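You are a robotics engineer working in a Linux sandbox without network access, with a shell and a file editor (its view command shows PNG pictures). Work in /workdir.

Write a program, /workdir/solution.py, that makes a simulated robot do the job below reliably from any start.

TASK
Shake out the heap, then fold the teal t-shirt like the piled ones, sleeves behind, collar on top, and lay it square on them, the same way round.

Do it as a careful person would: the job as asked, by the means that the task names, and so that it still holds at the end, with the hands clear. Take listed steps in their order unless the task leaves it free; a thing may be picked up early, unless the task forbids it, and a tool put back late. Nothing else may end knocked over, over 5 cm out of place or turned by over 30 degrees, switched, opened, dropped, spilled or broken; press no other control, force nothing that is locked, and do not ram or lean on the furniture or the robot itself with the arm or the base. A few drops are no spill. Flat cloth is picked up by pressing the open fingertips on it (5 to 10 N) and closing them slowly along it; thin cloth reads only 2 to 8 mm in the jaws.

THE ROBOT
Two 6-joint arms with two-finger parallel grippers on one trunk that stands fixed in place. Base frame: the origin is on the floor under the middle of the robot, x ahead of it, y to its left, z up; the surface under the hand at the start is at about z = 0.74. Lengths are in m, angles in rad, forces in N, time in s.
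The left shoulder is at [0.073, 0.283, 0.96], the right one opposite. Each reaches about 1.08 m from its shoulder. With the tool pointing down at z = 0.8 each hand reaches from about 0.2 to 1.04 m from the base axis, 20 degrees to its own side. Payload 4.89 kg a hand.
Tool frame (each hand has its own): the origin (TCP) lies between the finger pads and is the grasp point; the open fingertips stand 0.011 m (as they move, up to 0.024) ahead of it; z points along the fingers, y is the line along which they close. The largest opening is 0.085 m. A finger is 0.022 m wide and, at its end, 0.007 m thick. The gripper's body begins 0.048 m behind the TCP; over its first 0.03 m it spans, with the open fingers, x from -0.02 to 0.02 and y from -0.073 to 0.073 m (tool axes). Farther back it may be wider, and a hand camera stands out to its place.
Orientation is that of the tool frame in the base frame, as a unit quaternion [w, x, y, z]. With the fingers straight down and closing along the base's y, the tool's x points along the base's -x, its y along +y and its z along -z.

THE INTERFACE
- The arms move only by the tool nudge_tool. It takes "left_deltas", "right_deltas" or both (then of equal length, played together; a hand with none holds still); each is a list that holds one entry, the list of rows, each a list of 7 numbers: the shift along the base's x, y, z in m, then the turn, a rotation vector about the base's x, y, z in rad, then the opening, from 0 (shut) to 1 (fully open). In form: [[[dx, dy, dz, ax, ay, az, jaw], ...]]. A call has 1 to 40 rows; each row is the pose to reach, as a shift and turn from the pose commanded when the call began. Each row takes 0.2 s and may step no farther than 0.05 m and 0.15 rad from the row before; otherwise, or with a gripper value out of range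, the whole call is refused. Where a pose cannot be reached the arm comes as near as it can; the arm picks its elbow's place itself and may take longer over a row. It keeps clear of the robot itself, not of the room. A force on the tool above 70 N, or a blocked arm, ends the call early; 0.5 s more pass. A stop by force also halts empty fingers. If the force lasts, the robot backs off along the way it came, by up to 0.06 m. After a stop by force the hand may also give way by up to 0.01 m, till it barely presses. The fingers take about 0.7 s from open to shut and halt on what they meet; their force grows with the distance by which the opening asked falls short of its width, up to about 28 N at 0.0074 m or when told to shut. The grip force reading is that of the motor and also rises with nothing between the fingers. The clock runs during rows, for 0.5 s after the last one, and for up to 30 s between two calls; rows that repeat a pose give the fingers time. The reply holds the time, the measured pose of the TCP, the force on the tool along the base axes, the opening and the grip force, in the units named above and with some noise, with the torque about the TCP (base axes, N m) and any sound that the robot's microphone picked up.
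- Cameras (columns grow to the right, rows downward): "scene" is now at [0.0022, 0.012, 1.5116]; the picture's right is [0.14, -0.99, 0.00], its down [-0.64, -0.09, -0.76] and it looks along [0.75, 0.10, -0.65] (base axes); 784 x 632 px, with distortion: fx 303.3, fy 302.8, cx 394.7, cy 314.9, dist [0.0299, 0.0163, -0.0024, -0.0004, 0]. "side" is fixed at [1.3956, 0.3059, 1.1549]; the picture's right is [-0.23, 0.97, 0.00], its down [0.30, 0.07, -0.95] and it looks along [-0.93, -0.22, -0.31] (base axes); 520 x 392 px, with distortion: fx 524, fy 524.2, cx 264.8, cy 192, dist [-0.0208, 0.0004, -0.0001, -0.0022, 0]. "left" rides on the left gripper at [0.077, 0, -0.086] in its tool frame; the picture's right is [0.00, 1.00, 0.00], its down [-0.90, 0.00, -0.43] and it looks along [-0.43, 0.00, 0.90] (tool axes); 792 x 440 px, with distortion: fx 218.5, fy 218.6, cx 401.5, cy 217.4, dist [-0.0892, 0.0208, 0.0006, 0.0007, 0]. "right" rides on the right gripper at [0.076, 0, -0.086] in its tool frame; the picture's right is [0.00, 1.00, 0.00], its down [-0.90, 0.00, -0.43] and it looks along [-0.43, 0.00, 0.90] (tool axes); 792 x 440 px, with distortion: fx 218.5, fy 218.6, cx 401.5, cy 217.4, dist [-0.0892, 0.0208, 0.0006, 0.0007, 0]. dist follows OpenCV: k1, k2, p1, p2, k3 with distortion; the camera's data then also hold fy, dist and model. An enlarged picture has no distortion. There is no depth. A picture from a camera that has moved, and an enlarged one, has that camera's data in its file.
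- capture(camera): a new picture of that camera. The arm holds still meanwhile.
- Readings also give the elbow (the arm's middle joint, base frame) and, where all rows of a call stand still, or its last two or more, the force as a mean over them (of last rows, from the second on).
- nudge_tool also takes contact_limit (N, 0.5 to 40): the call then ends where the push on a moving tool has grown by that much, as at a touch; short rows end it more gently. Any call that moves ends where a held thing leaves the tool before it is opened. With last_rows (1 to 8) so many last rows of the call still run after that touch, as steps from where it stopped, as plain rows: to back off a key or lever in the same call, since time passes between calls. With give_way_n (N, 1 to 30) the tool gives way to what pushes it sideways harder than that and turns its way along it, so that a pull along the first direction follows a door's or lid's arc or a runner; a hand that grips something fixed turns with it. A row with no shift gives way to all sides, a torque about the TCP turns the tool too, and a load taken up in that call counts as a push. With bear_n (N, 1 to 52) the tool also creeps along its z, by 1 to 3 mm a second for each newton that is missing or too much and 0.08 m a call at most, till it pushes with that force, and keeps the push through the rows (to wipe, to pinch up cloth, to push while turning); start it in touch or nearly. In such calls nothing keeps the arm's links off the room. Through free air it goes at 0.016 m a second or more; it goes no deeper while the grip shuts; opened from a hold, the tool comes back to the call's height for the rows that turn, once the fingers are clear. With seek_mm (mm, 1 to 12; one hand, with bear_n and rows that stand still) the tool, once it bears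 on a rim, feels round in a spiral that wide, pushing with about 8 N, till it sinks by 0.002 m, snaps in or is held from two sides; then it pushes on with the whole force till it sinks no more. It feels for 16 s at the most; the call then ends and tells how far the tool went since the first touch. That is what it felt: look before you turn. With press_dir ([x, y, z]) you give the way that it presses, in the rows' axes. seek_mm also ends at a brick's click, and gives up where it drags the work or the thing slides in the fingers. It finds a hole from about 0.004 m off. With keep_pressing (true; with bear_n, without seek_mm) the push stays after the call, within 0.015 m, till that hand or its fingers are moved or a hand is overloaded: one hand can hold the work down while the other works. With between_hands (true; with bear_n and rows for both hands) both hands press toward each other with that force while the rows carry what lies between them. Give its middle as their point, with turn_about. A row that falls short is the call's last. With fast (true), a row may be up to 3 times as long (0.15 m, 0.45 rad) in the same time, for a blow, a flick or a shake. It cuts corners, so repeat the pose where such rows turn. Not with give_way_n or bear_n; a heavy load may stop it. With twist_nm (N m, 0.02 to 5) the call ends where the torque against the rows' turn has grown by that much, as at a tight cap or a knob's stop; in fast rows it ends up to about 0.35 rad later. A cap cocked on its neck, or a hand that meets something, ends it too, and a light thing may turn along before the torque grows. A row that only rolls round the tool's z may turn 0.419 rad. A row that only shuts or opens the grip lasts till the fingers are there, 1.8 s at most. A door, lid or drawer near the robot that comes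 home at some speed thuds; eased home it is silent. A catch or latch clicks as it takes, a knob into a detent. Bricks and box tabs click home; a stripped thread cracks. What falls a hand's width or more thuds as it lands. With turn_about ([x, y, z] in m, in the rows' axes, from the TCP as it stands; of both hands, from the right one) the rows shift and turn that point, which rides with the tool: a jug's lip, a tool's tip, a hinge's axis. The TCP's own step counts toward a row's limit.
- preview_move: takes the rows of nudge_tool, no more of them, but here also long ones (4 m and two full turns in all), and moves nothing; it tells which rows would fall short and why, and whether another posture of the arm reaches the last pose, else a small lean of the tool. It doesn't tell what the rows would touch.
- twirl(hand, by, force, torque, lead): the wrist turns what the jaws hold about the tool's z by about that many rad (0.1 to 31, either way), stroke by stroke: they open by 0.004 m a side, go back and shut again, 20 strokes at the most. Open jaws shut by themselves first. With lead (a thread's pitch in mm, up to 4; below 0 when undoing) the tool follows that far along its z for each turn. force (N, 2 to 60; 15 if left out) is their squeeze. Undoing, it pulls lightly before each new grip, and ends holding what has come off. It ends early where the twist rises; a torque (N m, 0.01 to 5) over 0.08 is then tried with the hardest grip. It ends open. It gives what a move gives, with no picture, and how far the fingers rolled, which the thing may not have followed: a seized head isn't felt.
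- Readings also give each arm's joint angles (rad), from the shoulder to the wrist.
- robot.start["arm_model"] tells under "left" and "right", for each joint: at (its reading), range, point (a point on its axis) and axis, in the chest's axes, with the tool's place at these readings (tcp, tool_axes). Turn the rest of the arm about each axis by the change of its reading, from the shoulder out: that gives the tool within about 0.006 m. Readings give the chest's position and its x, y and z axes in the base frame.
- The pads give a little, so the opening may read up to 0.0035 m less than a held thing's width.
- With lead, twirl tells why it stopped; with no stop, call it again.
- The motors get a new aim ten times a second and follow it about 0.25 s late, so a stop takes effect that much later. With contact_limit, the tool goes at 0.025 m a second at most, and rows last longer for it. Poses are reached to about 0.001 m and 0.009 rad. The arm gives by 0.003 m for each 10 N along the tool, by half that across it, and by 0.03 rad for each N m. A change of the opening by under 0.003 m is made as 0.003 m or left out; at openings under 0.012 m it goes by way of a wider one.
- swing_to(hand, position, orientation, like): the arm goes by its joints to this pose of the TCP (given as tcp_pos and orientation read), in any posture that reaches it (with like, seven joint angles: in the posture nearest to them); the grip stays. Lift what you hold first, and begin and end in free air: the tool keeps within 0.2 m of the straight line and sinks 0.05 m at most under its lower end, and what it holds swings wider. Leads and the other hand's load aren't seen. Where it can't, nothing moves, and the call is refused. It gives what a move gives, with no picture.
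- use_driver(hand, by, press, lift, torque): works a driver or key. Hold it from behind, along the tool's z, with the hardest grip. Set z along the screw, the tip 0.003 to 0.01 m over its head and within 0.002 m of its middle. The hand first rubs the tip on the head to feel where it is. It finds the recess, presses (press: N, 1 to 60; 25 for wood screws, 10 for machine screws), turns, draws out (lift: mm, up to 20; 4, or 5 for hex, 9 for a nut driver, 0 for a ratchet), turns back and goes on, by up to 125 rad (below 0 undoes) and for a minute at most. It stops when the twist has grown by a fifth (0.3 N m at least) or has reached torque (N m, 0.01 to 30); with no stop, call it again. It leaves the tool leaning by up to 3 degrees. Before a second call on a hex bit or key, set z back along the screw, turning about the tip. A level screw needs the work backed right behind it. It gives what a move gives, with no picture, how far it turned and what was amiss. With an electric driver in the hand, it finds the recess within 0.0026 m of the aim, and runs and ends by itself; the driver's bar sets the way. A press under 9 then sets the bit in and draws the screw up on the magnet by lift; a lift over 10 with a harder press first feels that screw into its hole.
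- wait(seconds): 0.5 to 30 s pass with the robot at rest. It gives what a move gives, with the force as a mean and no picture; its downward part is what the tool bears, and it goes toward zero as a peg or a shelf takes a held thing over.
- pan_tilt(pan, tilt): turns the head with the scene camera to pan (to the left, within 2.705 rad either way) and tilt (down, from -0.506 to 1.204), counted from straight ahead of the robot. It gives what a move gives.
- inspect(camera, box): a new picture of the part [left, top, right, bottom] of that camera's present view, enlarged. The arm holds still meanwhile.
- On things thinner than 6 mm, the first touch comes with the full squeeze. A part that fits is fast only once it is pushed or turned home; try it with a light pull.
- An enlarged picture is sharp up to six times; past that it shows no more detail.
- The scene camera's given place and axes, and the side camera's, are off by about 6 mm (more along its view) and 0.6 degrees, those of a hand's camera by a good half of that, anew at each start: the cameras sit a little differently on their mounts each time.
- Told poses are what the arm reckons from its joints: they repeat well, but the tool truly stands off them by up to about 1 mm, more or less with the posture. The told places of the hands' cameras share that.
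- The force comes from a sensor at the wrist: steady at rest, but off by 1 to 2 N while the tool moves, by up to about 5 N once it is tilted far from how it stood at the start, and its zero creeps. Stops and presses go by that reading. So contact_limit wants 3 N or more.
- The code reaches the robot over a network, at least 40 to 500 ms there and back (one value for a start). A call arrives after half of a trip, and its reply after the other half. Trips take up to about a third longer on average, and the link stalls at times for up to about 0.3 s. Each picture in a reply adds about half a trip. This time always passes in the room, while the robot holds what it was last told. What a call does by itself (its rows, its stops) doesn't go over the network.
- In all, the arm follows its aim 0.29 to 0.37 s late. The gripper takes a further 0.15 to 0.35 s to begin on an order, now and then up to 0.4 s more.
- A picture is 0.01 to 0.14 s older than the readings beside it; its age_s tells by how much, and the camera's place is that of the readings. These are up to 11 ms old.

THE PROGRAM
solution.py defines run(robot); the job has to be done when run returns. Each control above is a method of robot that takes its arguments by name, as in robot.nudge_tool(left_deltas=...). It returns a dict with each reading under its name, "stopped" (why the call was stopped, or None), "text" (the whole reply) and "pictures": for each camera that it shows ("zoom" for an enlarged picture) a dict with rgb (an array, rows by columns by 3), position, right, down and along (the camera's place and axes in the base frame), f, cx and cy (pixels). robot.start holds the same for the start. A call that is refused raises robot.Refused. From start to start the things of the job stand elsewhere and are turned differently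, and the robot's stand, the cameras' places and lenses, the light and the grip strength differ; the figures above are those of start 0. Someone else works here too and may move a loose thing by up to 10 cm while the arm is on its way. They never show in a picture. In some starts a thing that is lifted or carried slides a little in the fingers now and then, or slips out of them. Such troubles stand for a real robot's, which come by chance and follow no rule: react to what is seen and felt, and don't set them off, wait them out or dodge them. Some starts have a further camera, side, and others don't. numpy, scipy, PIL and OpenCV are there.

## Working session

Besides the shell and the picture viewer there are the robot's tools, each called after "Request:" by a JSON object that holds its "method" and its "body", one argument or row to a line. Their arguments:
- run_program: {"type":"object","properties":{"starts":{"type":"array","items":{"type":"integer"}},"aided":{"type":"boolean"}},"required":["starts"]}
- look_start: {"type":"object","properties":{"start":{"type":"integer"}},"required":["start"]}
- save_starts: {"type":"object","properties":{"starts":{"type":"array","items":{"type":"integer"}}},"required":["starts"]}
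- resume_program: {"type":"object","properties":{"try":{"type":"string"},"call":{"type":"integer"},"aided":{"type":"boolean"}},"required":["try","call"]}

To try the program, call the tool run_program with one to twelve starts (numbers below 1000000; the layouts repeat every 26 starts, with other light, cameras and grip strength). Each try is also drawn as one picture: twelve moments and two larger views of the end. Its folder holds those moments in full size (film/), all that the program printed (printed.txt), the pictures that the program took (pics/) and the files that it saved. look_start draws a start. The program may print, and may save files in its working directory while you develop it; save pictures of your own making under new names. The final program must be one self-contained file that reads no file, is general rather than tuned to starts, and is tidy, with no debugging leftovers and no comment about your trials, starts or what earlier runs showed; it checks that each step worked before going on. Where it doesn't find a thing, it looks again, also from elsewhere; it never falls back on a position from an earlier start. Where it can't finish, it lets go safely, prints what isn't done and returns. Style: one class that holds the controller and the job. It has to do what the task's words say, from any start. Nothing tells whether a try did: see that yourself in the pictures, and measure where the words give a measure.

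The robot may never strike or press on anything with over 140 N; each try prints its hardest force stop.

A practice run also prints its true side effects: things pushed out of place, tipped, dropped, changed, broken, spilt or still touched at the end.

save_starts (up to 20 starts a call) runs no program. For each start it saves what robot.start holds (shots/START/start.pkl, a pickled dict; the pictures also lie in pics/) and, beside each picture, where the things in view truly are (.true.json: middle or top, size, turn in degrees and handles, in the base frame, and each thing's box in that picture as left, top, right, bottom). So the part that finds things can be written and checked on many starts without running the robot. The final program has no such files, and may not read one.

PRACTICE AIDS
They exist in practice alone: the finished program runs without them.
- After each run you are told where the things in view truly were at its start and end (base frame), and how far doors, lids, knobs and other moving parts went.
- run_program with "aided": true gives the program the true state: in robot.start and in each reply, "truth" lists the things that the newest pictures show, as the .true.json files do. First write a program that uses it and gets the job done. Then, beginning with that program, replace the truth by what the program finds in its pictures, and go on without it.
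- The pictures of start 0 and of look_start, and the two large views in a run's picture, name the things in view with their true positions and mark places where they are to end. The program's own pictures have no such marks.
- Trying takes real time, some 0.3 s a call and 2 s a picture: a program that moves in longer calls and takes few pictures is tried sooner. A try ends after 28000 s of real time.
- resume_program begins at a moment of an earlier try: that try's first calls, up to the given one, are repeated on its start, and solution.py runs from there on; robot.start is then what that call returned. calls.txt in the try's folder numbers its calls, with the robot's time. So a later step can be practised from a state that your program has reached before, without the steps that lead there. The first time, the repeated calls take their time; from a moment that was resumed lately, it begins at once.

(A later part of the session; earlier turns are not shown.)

```bash
cd /workdir; sed -n 420,840p dev/core.py
```

```text
        tone = np.log(cv2.GaussianBlur(colours, (0, 0), 0.8) + 8)
        wood = np.median(tone[seen & (gap < 0.1)], axis=0)
        grey = tone.mean(-1)
        tint = np.abs(tone[..., 0] - tone[..., 1] - wood[0] + wood[1])
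        near = self.morph(seen & (gap < 0.3), cv2.MORPH_ERODE, 7) & (np.abs(cv2.blur(grey, (9, 9)) - wood.mean()) < 0.4)
        slope = (cv2.Sobel(grey, cv2.CV_32F, 0, 1) + 1j * cv2.Sobel(grey, cv2.CV_32F, 1, 0))[near]
        axes = axes_at(np.angle(np.sum(np.minimum(np.abs(slope), 0.5) ** 2 * np.exp(4j * np.angle(slope)))) / 4)
        middle = self.cells[things].mean(0) @ axes.T
        limits = np.array([middle - 0.15, middle + 0.15]).T
        other = (tint > 0.1) | (np.abs(grey - wood.mean()) > 0.55)
        for axis, end in [(0, 0), (0, 1), (1, 0), (1, 1)] * 3:
            out = middle[axis] + (2 * end - 1) * np.arange(0.0, 1.3, 0.005)
            along = np.linspace(limits[1 - axis, 0] + 0.02, limits[1 - axis, 1] - 0.02, 60)
            spots = out[:, None, None] * axes[axis] + along[None, :, None] * axes[1 - axis]
            inside = ((self.to_cell(spots) >= 0) & (self.to_cell(spots) < GRID)).all(-1)
            known = self.sample(seen, spots) & inside
            known = known[4:] & known[:-4]
            level = self.sample(grey, spots)
            change = (np.abs(level[4:] - level[:-4]) > 0.13) | self.sample(other, spots)[4:]
            edge = ((change & known).sum(1) > 0.6 * known.sum(1)) & (known.sum(1) >= 8)
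            edge = ndimage.minimum_filter1d(edge, 3, origin=-1) | ~inside[4:].any(1)
            limits[axis, end] = out[np.argmax(edge) + 3] if edge.any() else out[-1]
        local = self.cells @ axes.T
        self.table = np.minimum(local - limits[:, 0], limits[:, 1] - local).min(-1)
        self.clutter = self.morph(seen & (gap > 0.06) & (self.table > 0.02) & (tint > 0.2), cv2.MORPH_OPEN, 7)

    def box_of(self, mask, motif):
        """The rectangle round a folded shirt: its middle, width, length and the direction of its collar."""
        (y, x), _, degrees = cv2.minAreaRect((self.rim(mask)[:, ::-1] * 1000).astype(np.float32))
        away = np.array([x, y]) / 1000 - self.cells[motif].mean(0)
        turn = angle_of(away) + wrap(-np.radians(degrees) - angle_of(away), np.pi / 2)
        local = self.cells[mask] @ axes_at(turn).T
        low, high = np.percentile(local, [2, 98], axis=0)
        length, width = (high - low) / 0.96
        return dict(middle=(low + high) / 2 @ axes_at(turn), width=width, length=length, turn=turn,
                    filled=mask.sum() * CELL ** 2 / (width * length))

    def find_pile(self, z, near=None):
        """The well-filled teal rectangle with a print on it, on the level z."""
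        teal, red = self.chart(z)
        boxes = []
        for blob in self.blobs(teal, 0.02):
            hull = self.hull(blob)
            motif = self.print_in(self.morph(hull, cv2.MORPH_ERODE, 5), teal, red)
            if motif.sum() * CELL ** 2 > 0.002:
                boxes.append(self.box_of(blob | motif | self.morph(motif, cv2.MORPH_DILATE, 7) & hull, motif))
        boxes = [b for b in boxes if b["filled"] > 0.88 and 0.75 < b["width"] / b["length"] < 1.15 and b["length"] < 0.33
                 and (near is None or norm(b["middle"] - near) < 0.16)]
        return dict(max(boxes, key=lambda b: b["filled"]), z=z) if boxes else None

    def level_of(self, middle, low, high):
        """The height at which the two hands' cameras agree best on the print near a place."""
        window = norm(self.cells - middle) < 0.12

        def mismatch(z):
            views = [self.from_above(self.pictures[h], z) for h in HANDS]
            both = window & views[0][1] & views[1][1]
            return -np.corrcoef(*(colours[both, 0] for colours, _ in views))[0, 1] if both.sum() > 500 else 1.0

        return optimize.minimize_scalar(mismatch, bounds=(low, high), method="bounded", options=dict(xatol=0.001)).x

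    def feel_top(self, xy, guess):
        """The height of the pile, by a light touch."""
        hand = min(HANDS, key=lambda h: norm(xy - self.arms[h]["base"][:2]))
        above = self.aim(hand, xy, guess - self.table_z + 0.05, jaw=0.0)
        self.move(*self.transit({hand: self.raised(above, 0.1), OTHER[hand]: self.aside(OTHER[hand], above)}), ({hand: above}, 0.3))
        self.move(({hand: self.raised(above, -0.05)}, 0.012), contact_limit=3.0)
        top = self.pose(hand)[2] - 0.023
        self.move(({hand: self.raised(above, 0.12)}, 0.5))
        return top

    def outline_of(self, box, margin=0.0):
        corners = np.array([[1, 1], [1, -1], [-1, -1], [-1, 1]]) * (np.array([box["length"], box["width"]]) / 2 + margin)
        return box["middle"] + corners @ axes_at(box["turn"])

    def set_pile(self, pile):
        self.pile, self.known_sites = pile, {}
        self.off_pile = self.signed_distance(self.fill(self.outline_of(pile)))
        self.room = np.minimum(np.minimum(self.table, self.off_pile), self.distance_from(self.clutter) - 0.05)

    def measure_pile(self, near, top=None):
        """Looks closely at the pile; feels for its height if that is not known."""
        for apart in (0.13, 0.2, 0.28):
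            self.look(near, apart=apart, height=0.17 + apart)
            top = top or self.feel_top(near, self.level_of(near, self.table_z + 0.01, self.table_z + 0.12))
            pile = self.find_pile(top - 0.01, near)
            if pile:
                return self.set_pile(dict(pile, top=top))
        raise RuntimeError("the pile is not in sight")

    def track_pile(self):
        """Follows the pile if the newest pictures show that it was moved."""
        pile = self.find_pile(self.pile["top"] - 0.01, self.pile["middle"])
        if pile and norm(pile["middle"] - self.pile["middle"]) > 0.03:
            self.set_pile(dict(self.pile, middle=pile["middle"], turn=pile["turn"]))

    def teal_things(self, picture, near, within):
        colours, seen = self.from_above(picture, self.table_z)
        teal = self.is_teal(colours) & seen & (norm(self.cells - near) < within)
        return np.any([np.zeros(GRID, bool), *self.blobs(teal, 0.006)[:2]], axis=0)

    def survey(self):
        """Finds the table, the pile and the heap, turning the head and looking again if need be."""
        for pan in (None, 0.0, -0.6, 0.6):
            if pan is not None:
                self.call("pan_tilt", pan=pan, tilt=0.8)
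            things = self.teal_things(self.photo("scene"), (0, 0), 1.3)
            if not things.any():
                continue
            self.spot = self.cells[things].mean(0)
            self.look(self.spot, apart=0.2 if pan is None else 0.12 + 0.3 * abs(pan))
            things |= self.teal_things(self.pictures["scene"], self.spot, 0.45)
            pile = self.find_pile(self.table_z + 0.035)
            if pile:
                self.find_table(self.pictures["scene"], things)
                self.measure_pile(pile["middle"])
                heap = things & (self.off_pile > 0.05)
                if heap.any():
                    self.spot = self.cells[heap].mean(0)
                return
        raise RuntimeError("the pile is not in sight")

    # ----------------------------------------------------------------- the shirt

    def find_shirt(self):
        """The shirt on the table and its print, from the newest pictures."""
        teal, red = self.chart(self.table_z + 0.004)
        teal &= (self.table > 0.004) & (self.off_pile > 0.015) & ~self.clutter
        parts = self.blobs(self.morph(teal, cv2.MORPH_CLOSE, 25), 0.006)
        if not parts:
            return None
        motif = self.print_in(parts[0], teal, red)
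        mask = self.blobs(self.morph(parts[0] & teal | motif, cv2.MORPH_CLOSE, 5), 0)[0]
        self.spot = self.cells[mask].mean(0)
        return mask, motif & mask

    def locate(self):
        """Looks for the shirt where it should be, then over the rest of the table."""
        for spot in (self.spot, *(0.65 * heading(a) for a in (0.0, 0.6, -0.6))):
            self.look(spot)
            self.track_pile()
            shirt = self.find_shirt()
            if shirt and norm(self.spot - spot) > 0.15:
                self.look(self.spot)
                shirt = self.find_shirt()
            if shirt:
                return shirt
        return None

    def off_pattern(self, local):
        """How far points, given in the shirt's own axes, lie outside its flat outline."""
        at = np.moveaxis(local / CELL + np.array(GRID) // 2, -1, 0)
        return ndimage.map_coordinates(self.pattern, at, order=1, mode="nearest")

    def fit(self, mask, motif):
        """Lays the flat outline over the shirt so that it covers it and explains most of its rim."""
        def some(points, count):
            return points[np.linspace(0, len(points) - 1, min(count, len(points))).astype(int)]

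        printed = motif.sum() * CELL ** 2 > 0.0006
        rim, body = some(self.rim(mask), 120), some(self.cells[mask], 60)
        marks = some(self.cells[motif], 20 * printed)
        points = np.vstack([rim, body, marks])

        def misfit(places, blur):
            places = np.atleast_2d(places)
            d = points - places[:, None, :2]
            cos, sin = heading(places[:, 2:])
            local = np.stack([d[..., 0] * cos + d[..., 1] * sin, d[..., 1] * cos - d[..., 0] * sin], -1) + MIDDLE
            off = self.off_pattern(local[:, :len(rim) + len(body)])
            cost = np.clip(off / 0.03, 0, 1).mean(1) - np.exp(-0.5 * (off[:, :len(rim)] / blur) ** 2).mean(1)
            if printed:
                cost += 0.3 * np.clip(norm(local[:, -len(marks):] - PRINT) / 0.06 - 1, 0, 1).mean(1)
            return cost

        shifts = np.arange(-0.12, 0.121, 0.03)
        places = np.stack(np.meshgrid(shifts, shifts, np.arange(0, 2 * np.pi, np.pi / 18)), -1).reshape(-1, 3)
        places[:, :2] += body.mean(0)
        steps = np.vstack([np.zeros(3), np.diag([0.015, 0.015, 0.08])])

        def refine(place, blur):
            return optimize.minimize(lambda p: misfit(p, blur)[0], place, method="Nelder-Mead",
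                                     options=dict(initial_simplex=place + steps, xatol=1e-3, fatol=1e-3))

        best = min((refine(p, 0.012) for p in places[np.argsort(misfit(places, 0.022))[:8]]), key=lambda r: r.fun)
        best = refine(best.x, 0.007)
        axes = axes_at(best.x[2])
        origin = best.x[:2] - MIDDLE @ axes
        on_chest = norm((self.cells[motif] - origin) @ axes.T - PRINT) < 0.085
        off = self.off_pattern((rim - origin) @ axes.T)
        return dict(origin=origin, axes=axes, explained=(np.abs(off) < 0.015).mean(), outside=(off > 0.025).mean(),
                    open=(mask & self.fill(origin + OUTLINE @ axes)).sum() / (self.pattern < 0).sum(),
                    front=on_chest.sum() * CELL ** 2 > 0.0005)

    def corner_grip(self, mask, corner):
        """Where to pinch a corner of the cloth, and the direction in which to close the fingers."""
        points = self.cells[mask]
        inward = unit(points[norm(points - corner) < 0.06].mean(0) - corner)
        return corner + 0.022 * inward, angle_of(inward) + np.pi / 2

    def edge_grip(self, mask, fit, x, top):
        """A grip just inside the shirt's top or bottom edge, at x from its middle, if that edge lies where it should."""
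        outward = 1 if top else -1
        edge = np.interp(abs(x), *HALF_OUTLINE[:6].T) if top else HEM[1]
        steps = np.arange(-0.07, 0.05, 0.001)
        line = fit["origin"] + np.c_[np.full(len(steps), x), edge + outward * steps] @ fit["axes"]
        end = np.argmin(self.sample(mask, line))
        if abs(steps[end]) > 0.025:
            return None
        return line[end - 17], angle_of(fit["axes"][0]), np.array([x if fit["front"] else -x, edge - outward * 0.015])

    def cloth_share(self, mask, xy, radius):
        i, j = np.round(self.to_cell(xy)).astype(int)
        window = np.s_[max(i - 25, 0):i + 26, max(j - 25, 0):j + 26]
        return mask[window][norm(self.cells[window] - xy) < radius].mean()

    def free_corners(self, mask, fit):
        """The sleeve tips and hem corners that stand out of the rim, with how well their edges match the flat shirt."""
        rim = self.rim(mask)
        pattern = self.rim(self.fill(fit["origin"] + OUTLINE @ fit["axes"]))
        found = {}
        for kind, place, outward in (("sleeve", SLEEVE, (1, 0.1)), ("hem", HEM, (0.7, -0.7))):
            for side in (1, -1):
                expected = fit["origin"] + place * [side, 1] @ fit["axes"]
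                near = rim[norm(rim - expected) < 0.08]
                if len(near):
                    corner = near[np.argmax(near @ (np.multiply(outward, [side, 1]) @ fit["axes"]))]
                    if norm(corner - expected) < 0.06 and self.cloth_share(mask, corner, 0.04) < 0.42:
                        edges = pattern[norm(pattern - expected) < 0.1] + corner - expected
                        found[kind, side] = corner, (norm(edges[:, None] - rim).min(1) < 0.012).mean()
        return found

    def as_strip(self, mask, motif):
        """The measures of the shirt if it lies print up with both sides folded under."""
        if motif.sum() * CELL ** 2 < 0.003:
            return None
        rim = self.rim(mask)
        along = np.linalg.eigh(np.cov(self.cells[mask].T))[1][:, 1]
        mark = self.cells[motif].mean(0)
        along *= np.sign((mark - self.cells[mask].mean(0)) @ along)
        axes = np.array([along, across(along)])
        local = (rim - mark) @ axes.T
        hem, collar = np.percentile(local[:, 0], [3, 99])
        if not 0.4 < collar - hem < 0.5:
            return None
        edges, ragged = {}, {}
        for side in (1, -1):
            edge = local[(local[:, 1] * side > 0.03) & (local[:, 0] > hem + 0.025) & (local[:, 0] < collar - 0.055)]
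            if len(edge) < 50:
                return None
            edges[side] = np.polyfit(*edge.T, 1)
            ragged[side] = np.abs(edge[:, 1] - np.polyval(edges[side], edge[:, 0])).max()
        widths = np.polyval(edges[1] - edges[-1], [collar - 0.04, hem + 0.02])
        if not (0.13 < widths.min() and widths.max() < 0.29 and max(ragged.values()) < 0.05 and 0.13 < collar < 0.21
                and 0.88 < mask.sum() * CELL ** 2 / widths.mean() / (collar - hem) < 1.1):
            return None
        return dict(mark=mark, axes=axes, collar=collar, hem=hem, edges=edges, widths=widths, ragged=ragged,
                    offset=-np.polyval(edges[1] + edges[-1], 0) / 2)

    def on_pile(self, strip):
        """How far the shirt's middle lies off the pile's, and how far cloth juts over the pile's four edges."""
        pile, axes = self.pile, axes_at(self.pile["turn"])
        self.look(pile["middle"], apart=0.13, height=0.3)
        stacks = [b for b in self.blobs(self.morph(self.chart(pile["top"] + 0.008)[0], cv2.MORPH_OPEN, 5), 0.01)
                  if (b & (self.off_pile < 0)).any()]
        if not stacks:
            return None
        motif = self.print_in(self.morph(self.hull(stacks[0]), cv2.MORPH_ERODE, 5), *self.chart(pile["top"] + 0.02))
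        if motif.sum() * CELL ** 2 < 0.004:
            return None
        local = (self.rim(stacks[0]) - pile["middle"]) @ axes.T
        shift = (self.cells[motif].mean(0) - pile["middle"]) @ axes.T + [strip["collar"] - TOP_HALF / 2, -strip["offset"]]
        return shift, np.array([local.max(0), -local.min(0)]) - np.array([pile["length"], pile["width"]]) / 2

    # ------------------------------------------------------------------ pinching

    def pinch_pose(self, hand, xy, closing, jaw, slack, level=0.0, turn=0.0, lean=(0, 0)):
        """The cost and pose for both fingertips on the cloth round xy, closing about along a direction."""
        ahead = self.bearing(hand, xy)
        options = [(np.inf, None)]
        for twist in sorted(np.linspace(-slack, slack, 2 * int(slack / 0.15) + 1), key=abs):
            yaw = ahead - turn / 2 + wrap(closing + twist - np.pi / 2 - ahead + turn / 2, np.pi)
            fingers = xy + np.outer([-0.03, 0, 0.03], across(heading(yaw)))
            if level < 0.02 and self.sample(self.off_pile, fingers).min() < 0.025:
                continue
            outward = heading(yaw) * np.sign(np.cos(yaw - ahead))
            for tilt in np.arange(outward @ lean, min(0.56, options[-1][0] - 0.3 * abs(twist)), 0.05):
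                height = level + (0.024 - 0.013 * jaw ** 2.4) * np.cos(tilt) + 0.011 * abs(np.sin(tilt))
                pose = np.array([*(xy - outward * 0.012 * tilt), self.table_z + height, yaw, *(outward * tilt), jaw])
                if min(self.solve(hand, self.raised(pose, by))[0] for by in (0, 0.07)) > 0:
                    options.append((0.3 * abs(twist) + tilt, pose))
                    break
        return options[-1]

    def pinch(self, poses):
        """Presses the open fingertips on the cloth and closes them slowly along it; an empty other hand makes way."""
        def at(height):
            return {h: self.raised(p, height) for h, p in poses.items()}

        idle = {h: self.aside(h, *poses.values()) for h in HANDS if h not in poses and not self.holds(h)}
        self.move(*self.transit({**at(0.08), **idle}), (at(0.02), 0.3), (at(0.003), 0.1))
        here = {h: self.pose(h) for h in poses}
        rows = int(2 + 7 * max(p[6] for p in poses.values()))
        legs = [(here, 0.1, 2)]
        for k in range(1, rows + 3):
            sway, share = 0.001 * (k % 2), max(0, 1 - k / rows)
            legs.append(({h: np.r_[p[:2] + sway * heading(p[3]), p[2:6], p[6] * share] for h, p in here.items()}, 0.1))
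        self.move(*legs, bear_n=7.0)
        self.check_grip(poses)

    def holds(self, hand):
        return self.jaw[hand] < 0.01 and self.state[hand + "_grip_width"] > 0.001

    def check_grip(self, hands):
        for hand in hands:
            if not self.holds(hand):
                raise RuntimeError(f"the {hand} hand holds no cloth")

    def release(self, poses, jaw, onward=(0, 0)):
        """Legs that open the hands, move them onward and draw them back along the fingers and up."""
        opened = {h: self.raised(p, 0.004 + 0.04 * jaw * np.sin(norm(p[4:6])), jaw) for h, p in poses.items()}
        moved = {h: p + np.r_[onward, 0.004, 0, 0, 0, 0] for h, p in opened.items()}
        back = {h: p - np.r_[0.05 * self.rotation(p).apply(UP), 0, 0, 0, 0] for h, p in moved.items()}
        return [(opened, 0.1, 3 if norm(onward) else 2), (moved, 0.1, 2), (back, 0.25), ({h: self.raised(p, 0.07) for h, p in back.items()}, 0.5)]

    def put_down(self, legs, spot):
        """Plays legs that end with the cloth lying round a spot, checks that it came along, and lets go."""
        self.move(*legs)
        self.check_grip(HANDS)
        self.spot = spot
        last, before = (legs[k][0]["left"] + legs[k][0]["right"] for k in (-1, -2))
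        self.move(*self.release(legs[-1][0], 0.4, WIPE * unit((last - before)[:2])))

    def carry(self, poses, legs, spot):
        self.pinch(poses)
        self.put_down(legs, spot)

    def let_go(self):
        """Lowers what the hands hold, opens them and takes them out of the way, as far as each of these goes."""
        for hand in HANDS:
            pose = self.pose(hand)
            with suppress(*self.troubles):
                if self.holds(hand) and pose[2] > self.table_z + 0.12:
                    self.move(({hand: self.aim(hand, pose[:2], 0.11, pose[3])}, 0.3))
        for hand in HANDS:
            pose = self.pose(hand)
            with suppress(*self.troubles):
                self.move(({hand: self.raised(pose, 0.004, 0.7)}, 0.1, 4),
                          ({hand: self.aim(hand, pose[:2], max(0.2, pose[2] - self.table_z), pose[3], jaw=0.7)}, 0.3))
        for hand in HANDS:
            home = self.lookout(hand, self.arms[hand]["base"][:2] + [0.5, 0], 0.35)
            with suppress(*self.troubles):
                self.call("swing_to", hand=hand, position=home[:3].tolist(),
                          orientation=np.roll(self.rotation(home).as_quat(), 1).tolist(),
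                          like=list(self.robot.start[hand + "_joint angles"]))

    # ------------------------------------------------------------------ carrying

    def sites(self, cloth, reaches, favoured=0.0):
        """Places and directions, with their least margins; first those with most room for the cloth and reach for the hands.

        The cloth's outline and the hands' points are given ahead and to the left of that place. A hand's
        points come with the reach allowed; the first is where it comes down.
        """
        edges = zip(np.asarray(cloth), np.roll(cloth, 1, 0))
        cloth = np.vstack([np.linspace(a, b, 1 + int(norm(b - a) / 0.04), endpoint=False) for a, b in edges])
        cloth = np.vstack([cloth, (cloth[::4] + cloth.mean(0)) / 2, cloth.mean(0)])
        places = self.cells[60:400:6, 80:820:6].reshape(-1, 2)
        places = places[(self.sample(self.room, places) > -0.02) & (norm(places) < 1.05), None]
        found = []
        for turn in np.radians(np.arange(-60, 61, 10)):
            room, reach = [self.sample(self.room, places + cloth @ axes_at(turn))], []
            for hand, points in reaches.items():
                points = np.asarray(points)
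                spots = places + points[:, :2] @ axes_at(turn)
                radius = norm(spots - self.arms[hand]["base"][:2])
                room.append(self.sample(self.off_pile, spots[:, :1]) - 0.04)
                reach += [points[:, 2] - radius, radius - 0.32, spots[..., 0] - 0.3]
            room, reach = np.hstack(room), np.hstack(reach)
            least = np.minimum(room.min(1), reach.min(1))
            score = (least.clip(None, 0.07) + 0.1 * room.clip(None, 0.15).mean(1) + 0.3 * reach.clip(None, 0.2).mean(1)
                     - 0.015 * abs(turn - favoured))
            for _ in range(5):
                k = score.argmax()
                found.append((score[k], places[k, 0], turn, least[k]))
                score[norm(places[:, 0] - places[k, 0]) < 0.04] = -np.inf
        return [site[1:] for site in sorted(found, key=lambda site: -site[0])[:40]]

    def plan_hold(self, grips, jaw, slack=0.0, level=0.0, line=None, gap=0.01):
        """The ways for both hands to pinch two grips (place, closing direction, point of the shirt), with their costs."""
        options = []
        for order in (grips, grips[::-1]):
            grip = dict(zip(HANDS, order))
            between = grip["left"][0] - grip["right"][0]
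            held = {h: np.asarray(grip[h][2]) for h in HANDS}
            start = wrap(angle_of(between) - np.pi / 2)
            end = line(held) - np.pi / 2 if line else 0.0
            if max(abs(start), abs(end)) > 1.9:
                continue
            splay = SPLAY * (norm(between) < 0.25) * unit(between)
            found = {h: self.pinch_pose(h, *grip[h][:2], jaw, slack, level, end - start, -SIDE[h] * splay) for h in HANDS}
            cost = sum(f[0] for f in found.values()) + abs(start) + abs(end) + 0.7 * (self.as_held(held, MIDDLE)[0] < 0)
            poses = {h: f[1] for h, f in found.items()}
            if np.isfinite(cost) and self.clearance(poses) > gap:
                options.append((cost, poses, held))
        return options

    @staticmethod
    def cheapest(options):
        return min(options, key=lambda o: o[0])[1:] if options else None

    @staticmethod
    def as_held(held, points):
        """Points of the shirt, print up, as ahead of and left of the middle between the hands that hold it."""
        left = unit(held["left"] - held["right"])
        return (np.asarray(points) - (held["left"] + held["right"]) / 2) @ np.array([-across(left), left]).T

    def hang_of(self, held):
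        """Whether a shirt held by one side comes to lie ahead of the hands (1) or behind them, and the hand at its collar."""
        return np.sign(self.as_held(held, MIDDLE)[0]), max(HANDS, key=lambda h: held[h][1])
```

```bash
cd /workdir; sed -n 840,1240p dev/core.py
```

```text
    def take_both(self, poses):
        """Notes how the two hands hold the cloth: their span, and their yaws from the line between them."""
        left, right = poses["left"], poses["right"]
        line = np.pi / 2 + wrap(angle_of(left - right) - np.pi / 2)
        self.span = norm((left - right)[:2])
        self.twist = {"left": left[3] - line, "right": right[3] - line}
        return (left + right)[:2] / 2, line

    def stretch(self, held):
        """Widens the span by what creases may have hidden, so that the cloth hangs taut."""
        self.span += 0.005 + np.clip(norm(held["left"] - held["right"]) - self.span, 0, 0.02)

    def pair(self, middle, height, line, rise=0.0):
        """Poses that hold the cloth taut at a height, the line from the right hand to the left at an angle."""
        splay = SPLAY * (self.span < 0.25)
        half = np.sqrt(self.span ** 2 - rise ** 2) / 2
        return {h: self.aim(h, middle + SIDE[h] * half * heading(line), height + SIDE[h] * rise / 2,
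                            self.twist[h] + line, -SIDE[h] * splay * heading(line), 0.0) for h in HANDS}

    def lift_both(self, poses, middle, height, line, speed=0.45, first=0.1):
        """Legs that lift the cloth and turn it on the way to a place."""
        start, turn = self.take_both(poses)
        legs = [(self.pair(start, first, turn), 0.25)]
        count = 1 + int(abs(line - turn) / 0.3)
        for share in np.arange(1, count + 1) / count:
            legs.append((self.pair(start + share * (middle - start), first + share * (height - first), turn + share * (line - turn)), speed))
        return legs

    def shake(self, poses, times, depth=0.09):
        return [({h: self.raised(p, -depth) for h, p in poses.items()}, 0.7), (poses, 0.7)] * times

    # --------------------------------------------------------------- shaking out

    def grab_heap(self, mask):
        """Takes a fold from the top of the heap; each new attempt reaches deeper."""
        xy = self.cells[np.unravel_index(self.distance_from(~mask).argmax(), GRID)]
        hand = min(HANDS, key=lambda h: max(norm(xy - self.arms[h]["base"][:2]), 0.95))
        pose = self.aim(hand, xy, 0.06 - 0.015 * self.grabs, jaw=1.0)
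        self.grabs += 1
        self.move(*self.transit({hand: self.raised(pose, 0.13), OTHER[hand]: self.aside(OTHER[hand], pose)}), ({hand: pose}, 0.3),
                  ({hand: self.raised(pose, -0.006, 0)}, 0.1, 3), ({hand: self.raised(pose, 0, 0)}, 0.1, 3))
        self.check_grip([hand])
        return hand

    def pinch_corner(self, mask, fit, corners):
        """Pinches a corner to unfold the shirt from; by choice a clean one of the hem."""
        rim = self.rim(mask)[::4]
        shares = np.array([self.cloth_share(mask, p, 0.05) for p in rim])
        tips = shares == ndimage.minimum_filter1d(shares, 13, mode="wrap")
        places = [(p, 3 + 10 * abs(share - 0.25), None) for p, share in zip(rim[tips], shares[tips])]
        places += [(p, 4 * (1 - clean) + 1.5 * (kind == "sleeve"), "left" if (side > 0) == fit["front"] else "right")
                   for (kind, side), (p, clean) in corners.items()]
        options = []
        for corner, doubt, suited in places:
            for hand in HANDS:
                cost, pose = self.pinch_pose(hand, *self.corner_grip(mask, corner), CORNER_JAW, 1.5)
                if pose is not None:
                    options.append((cost + doubt + 2 * (hand != suited) + self.chance.random(), hand, pose))
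        if not options:
            return self.pinch_middle(self.spot, 0.0)
        hand, pose = self.cheapest(options)
        self.pinch({hand: pose})
        return hand

    def pinch_middle(self, xy, level):
        options = [(*self.pinch_pose(hand, xy, 0.0, CORNER_JAW, 1.5, level), hand) for hand in HANDS]
        pose, hand = self.cheapest(options)
        if pose is None:
            raise RuntimeError("the shirt is out of reach")
        self.pinch({hand: pose})
        return hand

    def draw_out(self, hand, length):
        """Shakes the shirt from one hand and draws it out along the table; the other hand pinches its far end.

        Tells whether the two grips are far enough apart to be opposite corners; if not, the first hand lets go.
        """
        other, sign = OTHER[hand], SIDE[hand]
        place, turn, _ = self.sites([(-0.04, 0), (0.04, 0), (0.11, -sign * length), (-0.11, -sign * length)],
                                    {hand: [(0, 0, 1.0), (0, -sign * (length + 0.04), 0.99)],
                                     other: [(0, -sign * t, 0.93) for t in (length, 0.4, 0.25)]})[0]
        back = -sign * across(heading(turn))
        pose = self.pose(hand)
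        lifted = self.aim(hand, pose[:2], max(pose[2] - self.table_z, 0.12 + 0.25 * (self.sample(self.off_pile, pose) < 0)), pose[3])
        top = self.aim(hand, place + back * (length + 0.04), length + 0.05)
        self.move(({hand: lifted, other: self.aside(other, pose, top)}, 0.5), ({hand: top}, 0.5),
                  *self.shake({hand: top}, 2), ({}, 0.5),
                  ({hand: self.aim(hand, place + back * 0.13, 0.11)}, 0.45), ({hand: self.aim(hand, place, 0.04)}, 0.3))
        self.check_grip([hand])
        self.look(place + back * (length - 0.1), [other], apart=0.0)
        shirt = self.find_shirt()
        if not shirt:
            raise RuntimeError("the shirt is not in sight")
        points = self.cells[shirt[0]]
        xy, closing = self.corner_grip(shirt[0], points[np.argmax(norm(points - place))])
        pose = self.pinch_pose(other, xy, closing, CORNER_JAW, 1.5)[1]
        if pose is None:
            raise RuntimeError("the shirt's end is out of reach")
        opposite = norm(xy - place) > 0.45
        if not opposite:
            self.move(*self.release({hand: self.pose(hand)}, 0.9))
        self.pinch({other: pose})
        return opposite

    def open_diagonal(self):
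        """Shakes the shirt by two opposite corners and lays it down, its free sleeve toward the robot."""
        poses = {h: self.pose(h) for h in HANDS}
        half = norm(poses["left"][:2] - poses["right"][:2]) / 2
        place, turn, _ = self.sites([(0, half), (-0.35, 0.17), (-0.35, -0.17), (0, -half)],
                                    {h: [(0, SIDE[h] * half, 1.0), (-0.3, SIDE[h] * half, 1.03), (-0.3, -SIDE[h] * 0.13, 0.98)]
                                     for h in HANDS})[0]
        ahead, line = heading(turn), turn + np.pi / 2
        legs = self.lift_both(poses, place - 0.36 * ahead, 0.42, line)
        self.span += 0.012
        top = self.pair(place - 0.36 * ahead, 0.45, line)
        self.put_down([*legs, (top, 0.3), *self.shake(top, 3), ({}, 0.5), (self.pair(place - 0.1 * ahead, 0.1, line), 0.4),
                       (self.pair(place, 0.035, line), 0.25)], place - 0.14 * ahead)

    def unfold(self, hand, length=0.55):
        """Passes the shirt from hand to hand by its far end until they hold opposite corners, and lays it open."""
        self.grabs, self.spreads, self.refolds = 3, 0, 0
        for _ in range(4):
            if self.draw_out(hand, length):
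                return self.open_diagonal()
            hand, length = OTHER[hand], 0.55
        self.move(*self.release({hand: self.pose(hand)}, 0.7))

    def spread(self, *plan):
        self.spreads += 1
        self.carry(*plan)

    def plan_spread(self, mask, fit, corners):
        """Pinches on the root of the sleeve and the hem corner of one side."""
        options = []
        for side in (1, -1):
            shoulder = self.edge_grip(mask, fit, side * SLEEVE_ROOT, True) or self.edge_grip(mask, fit, side * 0.14, True)
            if shoulder and ("hem", side) in corners:
                corner, clean = corners["hem", side]
                hem = (*self.corner_grip(mask, corner), (HEM + [-0.016, 0.016]) * [np.sign(shoulder[2][0]), 1])
                for cost, poses, held in self.plan_hold([shoulder, hem], CORNER_JAW, 1.0):
                    options += [(cost - 2 * clean - 30 * min(margin, 0.03), poses, legs, spot)
                                for margin, legs, spot in islice(self.spreadings(poses, held), 1)]
        return self.cheapest(options)

    def spreadings(self, poses, held):
        """The ways to shake the shirt by one side and lay it out print up, with the fold line of that side within reach."""
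        way, sleeve_hand = self.hang_of(held)
        side, depth = np.sign(held["left"][0]), SLEEVE_ROOT + SLEEVE[0]
        folds = {h: (side * HALF_STRIP, -0.03 if h == sleeve_hand else -0.435) for h in HANDS}
        reaches = {h: [(*self.as_held(held, held[h]), 1.0), (way * 0.3, SIDE[h] * 0.18, 1.06), (*self.as_held(held, folds[h]), 0.91)]
                   for h in HANDS}
        body = np.c_[side * np.minimum(side * OUTLINE[:, 0], SLEEVE_ROOT + 0.02), OUTLINE[:, 1]]
        for place, turn, margin in self.sites(self.as_held(held, body), reaches):
            grips = [(place + self.as_held(held, p) @ axes_at(turn), turn, p) for p in folds.values()]
            if margin < -0.015 or not any(self.strip_sites(hold[2]) for hold in self.plan_hold(grips, FOLD_JAW)):
                continue
            ahead, line = way * heading(turn), turn + np.pi / 2
            far = max(d for d in np.arange(0.1, depth + 0.02, 0.02) if d < 0.11 or (place + d * ahead)[0] > 0.38 and all(
                0.3 < norm(place + d * ahead + SIDE[h] * 0.18 * heading(line) - self.arms[h]["base"][:2]) < 1.0 for h in HANDS))
            start = place + (far - FLING) * ahead
            legs = self.lift_both(poses, start, depth + 0.05, line)
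            self.stretch(held)
            rise = SIDE[sleeve_hand] * self.span * np.sin(TILT)
            top = self.pair(start, depth + 0.11, line, rise)
            speed = 0.74 if FLING else 0.4
            legs += [(top, 0.3), *self.shake(top, 2), ({}, 0.5, 3),
                     (self.pair(place + far * ahead, depth + (0.09 if FLING else 0.03), line, rise), speed),
                     (self.pair(place + 0.1 * ahead, 0.12, line, rise), speed), (self.pair(place, 0.035, line), 0.3)]
            if self.gap_on(legs, poses) > 0.012:
                yield margin, legs, place + 0.2 * ahead

    # ------------------------------------------------------------------- folding

    def plan_side_fold(self, mask, fit, corners):
        """Pinches on the fold line of one side, at the shoulder and at the hem."""
        options = []
        for side in (1, -1):
            grips = [self.edge_grip(mask, fit, side * (HALF_STRIP - BULGE), top) for top in (True, False)]
            if all(grips) and ("hem", side) in corners:
                options += self.side_options(grips, 0.0, -4 * corners["hem", side][1])
        return self.cheapest(options)

    def plan_refold(self, strip):
        """Pinches on both ends of a side fold that lies right, to fold the other side anew."""
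        options = []
        for side in (1, -1):
            ends = np.array([strip["collar"] - 0.04, strip["hem"] + 0.02])
            edge = np.polyval(strip["edges"][side], ends)
            error = np.abs(side * edge - HALF_STRIP).max()
            if error < 0.016 and strip["ragged"][side] < 0.015:
                grips = [(strip["mark"] + (a, b - side * INSET) @ strip["axes"], angle_of(strip["axes"][1]),
                          (-side * (abs(b) - BULGE), a + PRINT[1])) for a, b in zip(ends, edge)]
                options += self.side_options(grips, 0.003, 200 * error)
        return self.cheapest(options)

    def side_options(self, grips, level, doubt):
        return [(cost + doubt - 30 * min(margin, 0.03), -np.sign(held["left"][0]), poses, legs, spot)
                for cost, poses, held in self.plan_hold(grips, FOLD_JAW, level=level)
                for margin, legs, spot in islice(self.side_foldings(poses, held), 1)]

    def strip_sites(self, held):
        """The sites for the held side's fold from which both hands can take the strip on to the pile."""
        way, collar_hand = key = self.hang_of(held)

        def works(place, turn, margin):
            middle = place + way * (HALF_STRIP - 0.02) * heading(turn)
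            strip = self.ideal_strip(middle, turn + SIDE[collar_hand] * np.pi / 2, TOP_HALF, HALF_STRIP)
            return margin > -0.01 and self.plan_half_fold(strip, 0.004, gap=0.018)

        if key not in self.known_sites:
            near, far = -way * 0.025, way * (2 * HALF_STRIP + 0.015)
            reaches = {h: [(0, SIDE[h] * 0.2, 0.98), (far, SIDE[h] * 0.2, 1.03),
                           (way * (HALF_STRIP - 0.02) + (-0.085 if h == collar_hand else 0.085), 0, 0.96)] for h in HANDS}
            sites = self.sites([(near, 0.24), (far, 0.24), (far, -0.24), (near, -0.24)], reaches, -SIDE[collar_hand] * 0.5)
            self.known_sites[key] = list(islice((site for site in sites if works(*site)), 6))
        return self.known_sites[key]

    def side_foldings(self, poses, held):
        """The ways to lift the shirt by one side's fold line and lay it down over its other side."""
        way, collar_hand = self.hang_of(held)
        grip = abs(held["left"][0] + held["right"][0]) / 2
        width = grip + HALF_STRIP + FAR - self.far_error
        far, height = width + REVERSE, grip + SLEEVE[0] + 0.04
        for end, turn, margin in self.strip_sites(held):
            ahead, line = way * heading(turn), turn + np.pi / 2
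            place, slanted = end + PULL * ahead, line - way * SIDE[collar_hand] * SLANT / 0.4
            legs = self.lift_both(poses, place + REVERSE * ahead, height, slanted)
            self.stretch(held)
            top = self.pair(place + REVERSE * ahead, height, slanted)
            arc = [(self.pair(place + a * far * ahead, z * width + 0.02 * (1 - z), line), 0.18)
                   for a, z in ((0.52, 0.76), (0.24, 0.47), (0.08, 0.21))]
            legs += [(top, 0.3), *self.shake(top, 1, 0.04), ({}, 0.5, 4), (self.pair(place + far * ahead, width, slanted), 0.18),
                     ({}, 0.1), *arc, (self.pair(place, 0.034, line), 0.12), (self.pair(end, 0.032, line), 0.08)]
            if self.gap_on(legs, poses) > 0.012:
                yield margin, legs, place + grip * ahead

    @staticmethod
    def ideal_strip(mark, turn, collar, half):
        return dict(mark=mark, axes=axes_at(turn), collar=collar, edges={s: np.array([0, s * half]) for s in (1, -1)})

    def fold_sides(self, side, *plan):
        self.held_side = side
        self.carry(*plan)

    def is_neat(self, strip):
        """Whether both side folds are straight and where they belong; later strips are judged more mildly."""
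        allowed = 0.014 + 0.002 * self.strips
        return (np.abs(strip["widths"] - 2 * HALF_STRIP).max() < allowed + 0.004
                and abs(strip["offset"]) < allowed and max(strip["ragged"].values()) < allowed)

    def line_on_pile(self, held):
        return np.pi / 2 + wrap(self.pile["turn"] - (held["right"][0] < held["left"][0]) * np.pi)

    def plan_half_fold(self, strip, level, inset=0.0, gap=0.0):
        """Pinches on both side folds, lifts the shirt so that it hangs in half, and lays it on the pile collar first."""
        along = strip["collar"] - TOP_HALF + inset
        facing = angle_of(strip["axes"][0] + strip["axes"][1] * (strip["edges"][1][0] + strip["edges"][-1][0]) / 2)
        grips = [(strip["mark"] + (along, np.polyval(strip["edges"][s], along) - s * HALF_INSET) @ strip["axes"],
                  facing, (-s * 0.08, MIDDLE[1])) for s in (1, -1)]
        collar, top = heading(self.pile["turn"]), self.pile["top"] - self.table_z
        fold = self.pile["middle"] - collar * (TOP_HALF / 2 - 0.028)
        options = []
        for cost, poses, held in self.plan_hold(grips, FOLD_JAW, level=level, line=self.line_on_pile, gap=gap):
            line = self.line_on_pile(held)
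            legs = self.lay_legs(poses, fold, collar, top, line)
            if self.gap_on(legs, poses) > gap:
                options.append((cost, poses, legs, self.pile["middle"]))
        return self.cheapest(options)

    def lay_legs(self, poses, fold, collar, top, line):
        """Legs that lay the halved shirt on the pile; it is swung ahead if the hands cannot get over the pile's far edge."""
        def at(ahead, height):
            return self.pair(fold + ahead * collar, top + height, line)

        self.take_both(poses)
        far = next((d for d in np.arange(TOP_HALF + DRAG, 0, -0.01)
                    if all(self.solve(h, p)[0] > 0.004 for h, p in at(d, TOP_HALF).items())), 0)
        swing = far < TOP_HALF - 0.03
        start = far - 0.29 * swing
        legs = self.lift_both(poses, fold + start * collar, top + TOP_HALF + 0.06, line, 0.35, TOP_HALF + 0.11)
        self.span += HALF_TAUT
        legs.append((at(start, TOP_HALF + 0.06), 0.2, 4))
        if swing:
            legs += [(at(far, TOP_HALF + 0.05), 0.74), (at(far, TOP_HALF - 0.06), 0.74), (at(0.6 * far, 0.11), 0.5)]
        else:
            legs.append((at(far, TOP_HALF), 0.15))
        return [*legs, (at(0.04, 0.06), 0.18), (at(0, 0.034), 0.12)]

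    def square_up(self, along, half, jaw):
        """Pats both sides of the shirt on the pile in to a half width."""
        collar, top = heading(self.pile["turn"]), self.pile["top"] - self.table_z
        line = np.pi / 2 + wrap(self.pile["turn"], np.pi)
        options = []
        for line in (line, line + np.pi * np.sign(np.pi / 2 - line)):
            def at(half, height):
                poses = {}
                for h in HANDS:
                    out = SIDE[h] * heading(line)
                    xy = self.pile["middle"] + along * collar + (half + 0.013) * out
                    ahead = self.bearing(h, xy)
                    poses[h] = self.aim(h, xy, top + height, ahead + wrap(angle_of(-out) - ahead), -SPLAY * out, jaw)
                return poses
            if abs(line - np.pi / 2) < 1.9:
                legs = [(at(half + 0.045, 0.1), 0.5), (at(half + 0.045, 0.028), 0.25), (at(half, 0.028), 0.08), ({}, 0.1, 2),
                        (at(half + 0.025, 0.03), 0.1), (at(half + 0.03, 0.12), 0.4)]
                options.append((-self.clearance(legs[2][0]), legs))
        gap, legs = min(options, key=lambda o: o[0])
        if gap < -0.005:
            self.move(*self.transit(legs[0][0]), *legs[1:])

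    def stack(self, strip, plan):
        """Folds the strip in half onto the pile and checks how it lies; takes it off again if it cannot be put right."""
        level = self.pile["top"] - self.table_z
        for _ in range(3):
            self.carry(*plan)
            lie = self.on_pile(strip)
            if lie is None:
                break
            shift, jut = lie
            if np.abs(shift).max() < 0.022 and jut.max() < 0.026:
                return True
            middle = self.pile["middle"] + shift @ axes_at(self.pile["turn"])
            plan = self.plan_half_fold(self.ideal_strip(middle, self.pile["turn"], TOP_HALF / 2, strip["widths"].mean() / 2),
                                       level + 0.012, 0.02)
            if not plan or (jut - np.array([shift, -shift]).clip(0)).max() > 0.02:
                break
        self.unfold(self.pinch_middle(self.pile["middle"], level + 0.012))
        return False

    # ------------------------------------------------------------------- the job

    def step(self):
        """Looks at the shirt and does what it needs next; tells whether the job is done."""
        shirt = self.locate()
        if not shirt:
            self.unfold(self.pinch_middle(self.pile["middle"], self.pile["top"] - self.table_z + 0.005))
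            return False
        mask, motif = shirt
        if self.grabs < 3:
            self.unfold(self.grab_heap(mask), 0.4)
            return False
        strip = self.held_side and self.as_strip(mask, motif)
        if strip:
            if self.is_neat(strip):
                self.measure_pile(self.pile["middle"], self.pile["top"])
                plan = self.plan_half_fold(strip, 0.004)
                if plan:
                    return self.stack(strip, plan)
            self.strips += 1
            far = -self.held_side * np.polyval(strip["edges"][-self.held_side], -0.06)
            self.far_error += 0.7 * np.clip(far - HALF_STRIP, -0.02, 0.02)
            plan = self.refolds < 2 and self.plan_refold(strip)
            if plan:
                self.refolds += 1
                self.fold_sides(*plan)
                return False
        fit = self.fit(mask, motif)
        known = fit["explained"] > 0.48 and fit["outside"] < 0.12 and not strip
        corners = self.free_corners(mask, fit) if known else {}
        self.opened = max(self.opened, fit["open"] * known)
        flat = fit["front"] and fit["open"] > 0.75 and self.opened > (0.85 if self.spreads < 2 else 0.8)
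        fold = flat and self.plan_side_fold(mask, fit, corners)
        spread = not fold and self.spreads < 3 and self.plan_spread(mask, fit, corners)
        if fold:
            self.fold_sides(*fold)
        elif spread:
            self.spread(*spread)
        else:
            self.unfold(self.pinch_corner(mask, fit, corners))
        return False

    def recover(self):
        """Goes on with a hand that still carries the shirt; else lets go."""
        for hand in HANDS:
            if self.holds(hand) and self.pose(hand)[2] > self.table_z + 0.15:
                with suppress(*self.troubles):
                    self.move(({OTHER[hand]: self.raised(self.pose(OTHER[hand]), 0.004, 0.7)}, 0.1, 4))
                    return self.unfold(hand)
                break
        self.let_go()

    def run(self):
        setbacks, trouble = 0, "the time is up"
        while self.state["clock"] < TIME_ALLOWED and setbacks < 8:
            try:
                if self.pile is None:
                    self.survey()
                if self.step():
                    print("The t-shirt is shaken out, folded and lies on the pile.")
                    return
                setbacks = 0
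            except self.troubles as error:
                setbacks, trouble = setbacks + 1, error
                self.recover()
        self.let_go()
        print(f"Not done: the t-shirt does not lie folded on the pile ({trouble if setbacks else 'the time is up'}).")


def run(robot):
    ShirtFolder(robot).run()
```

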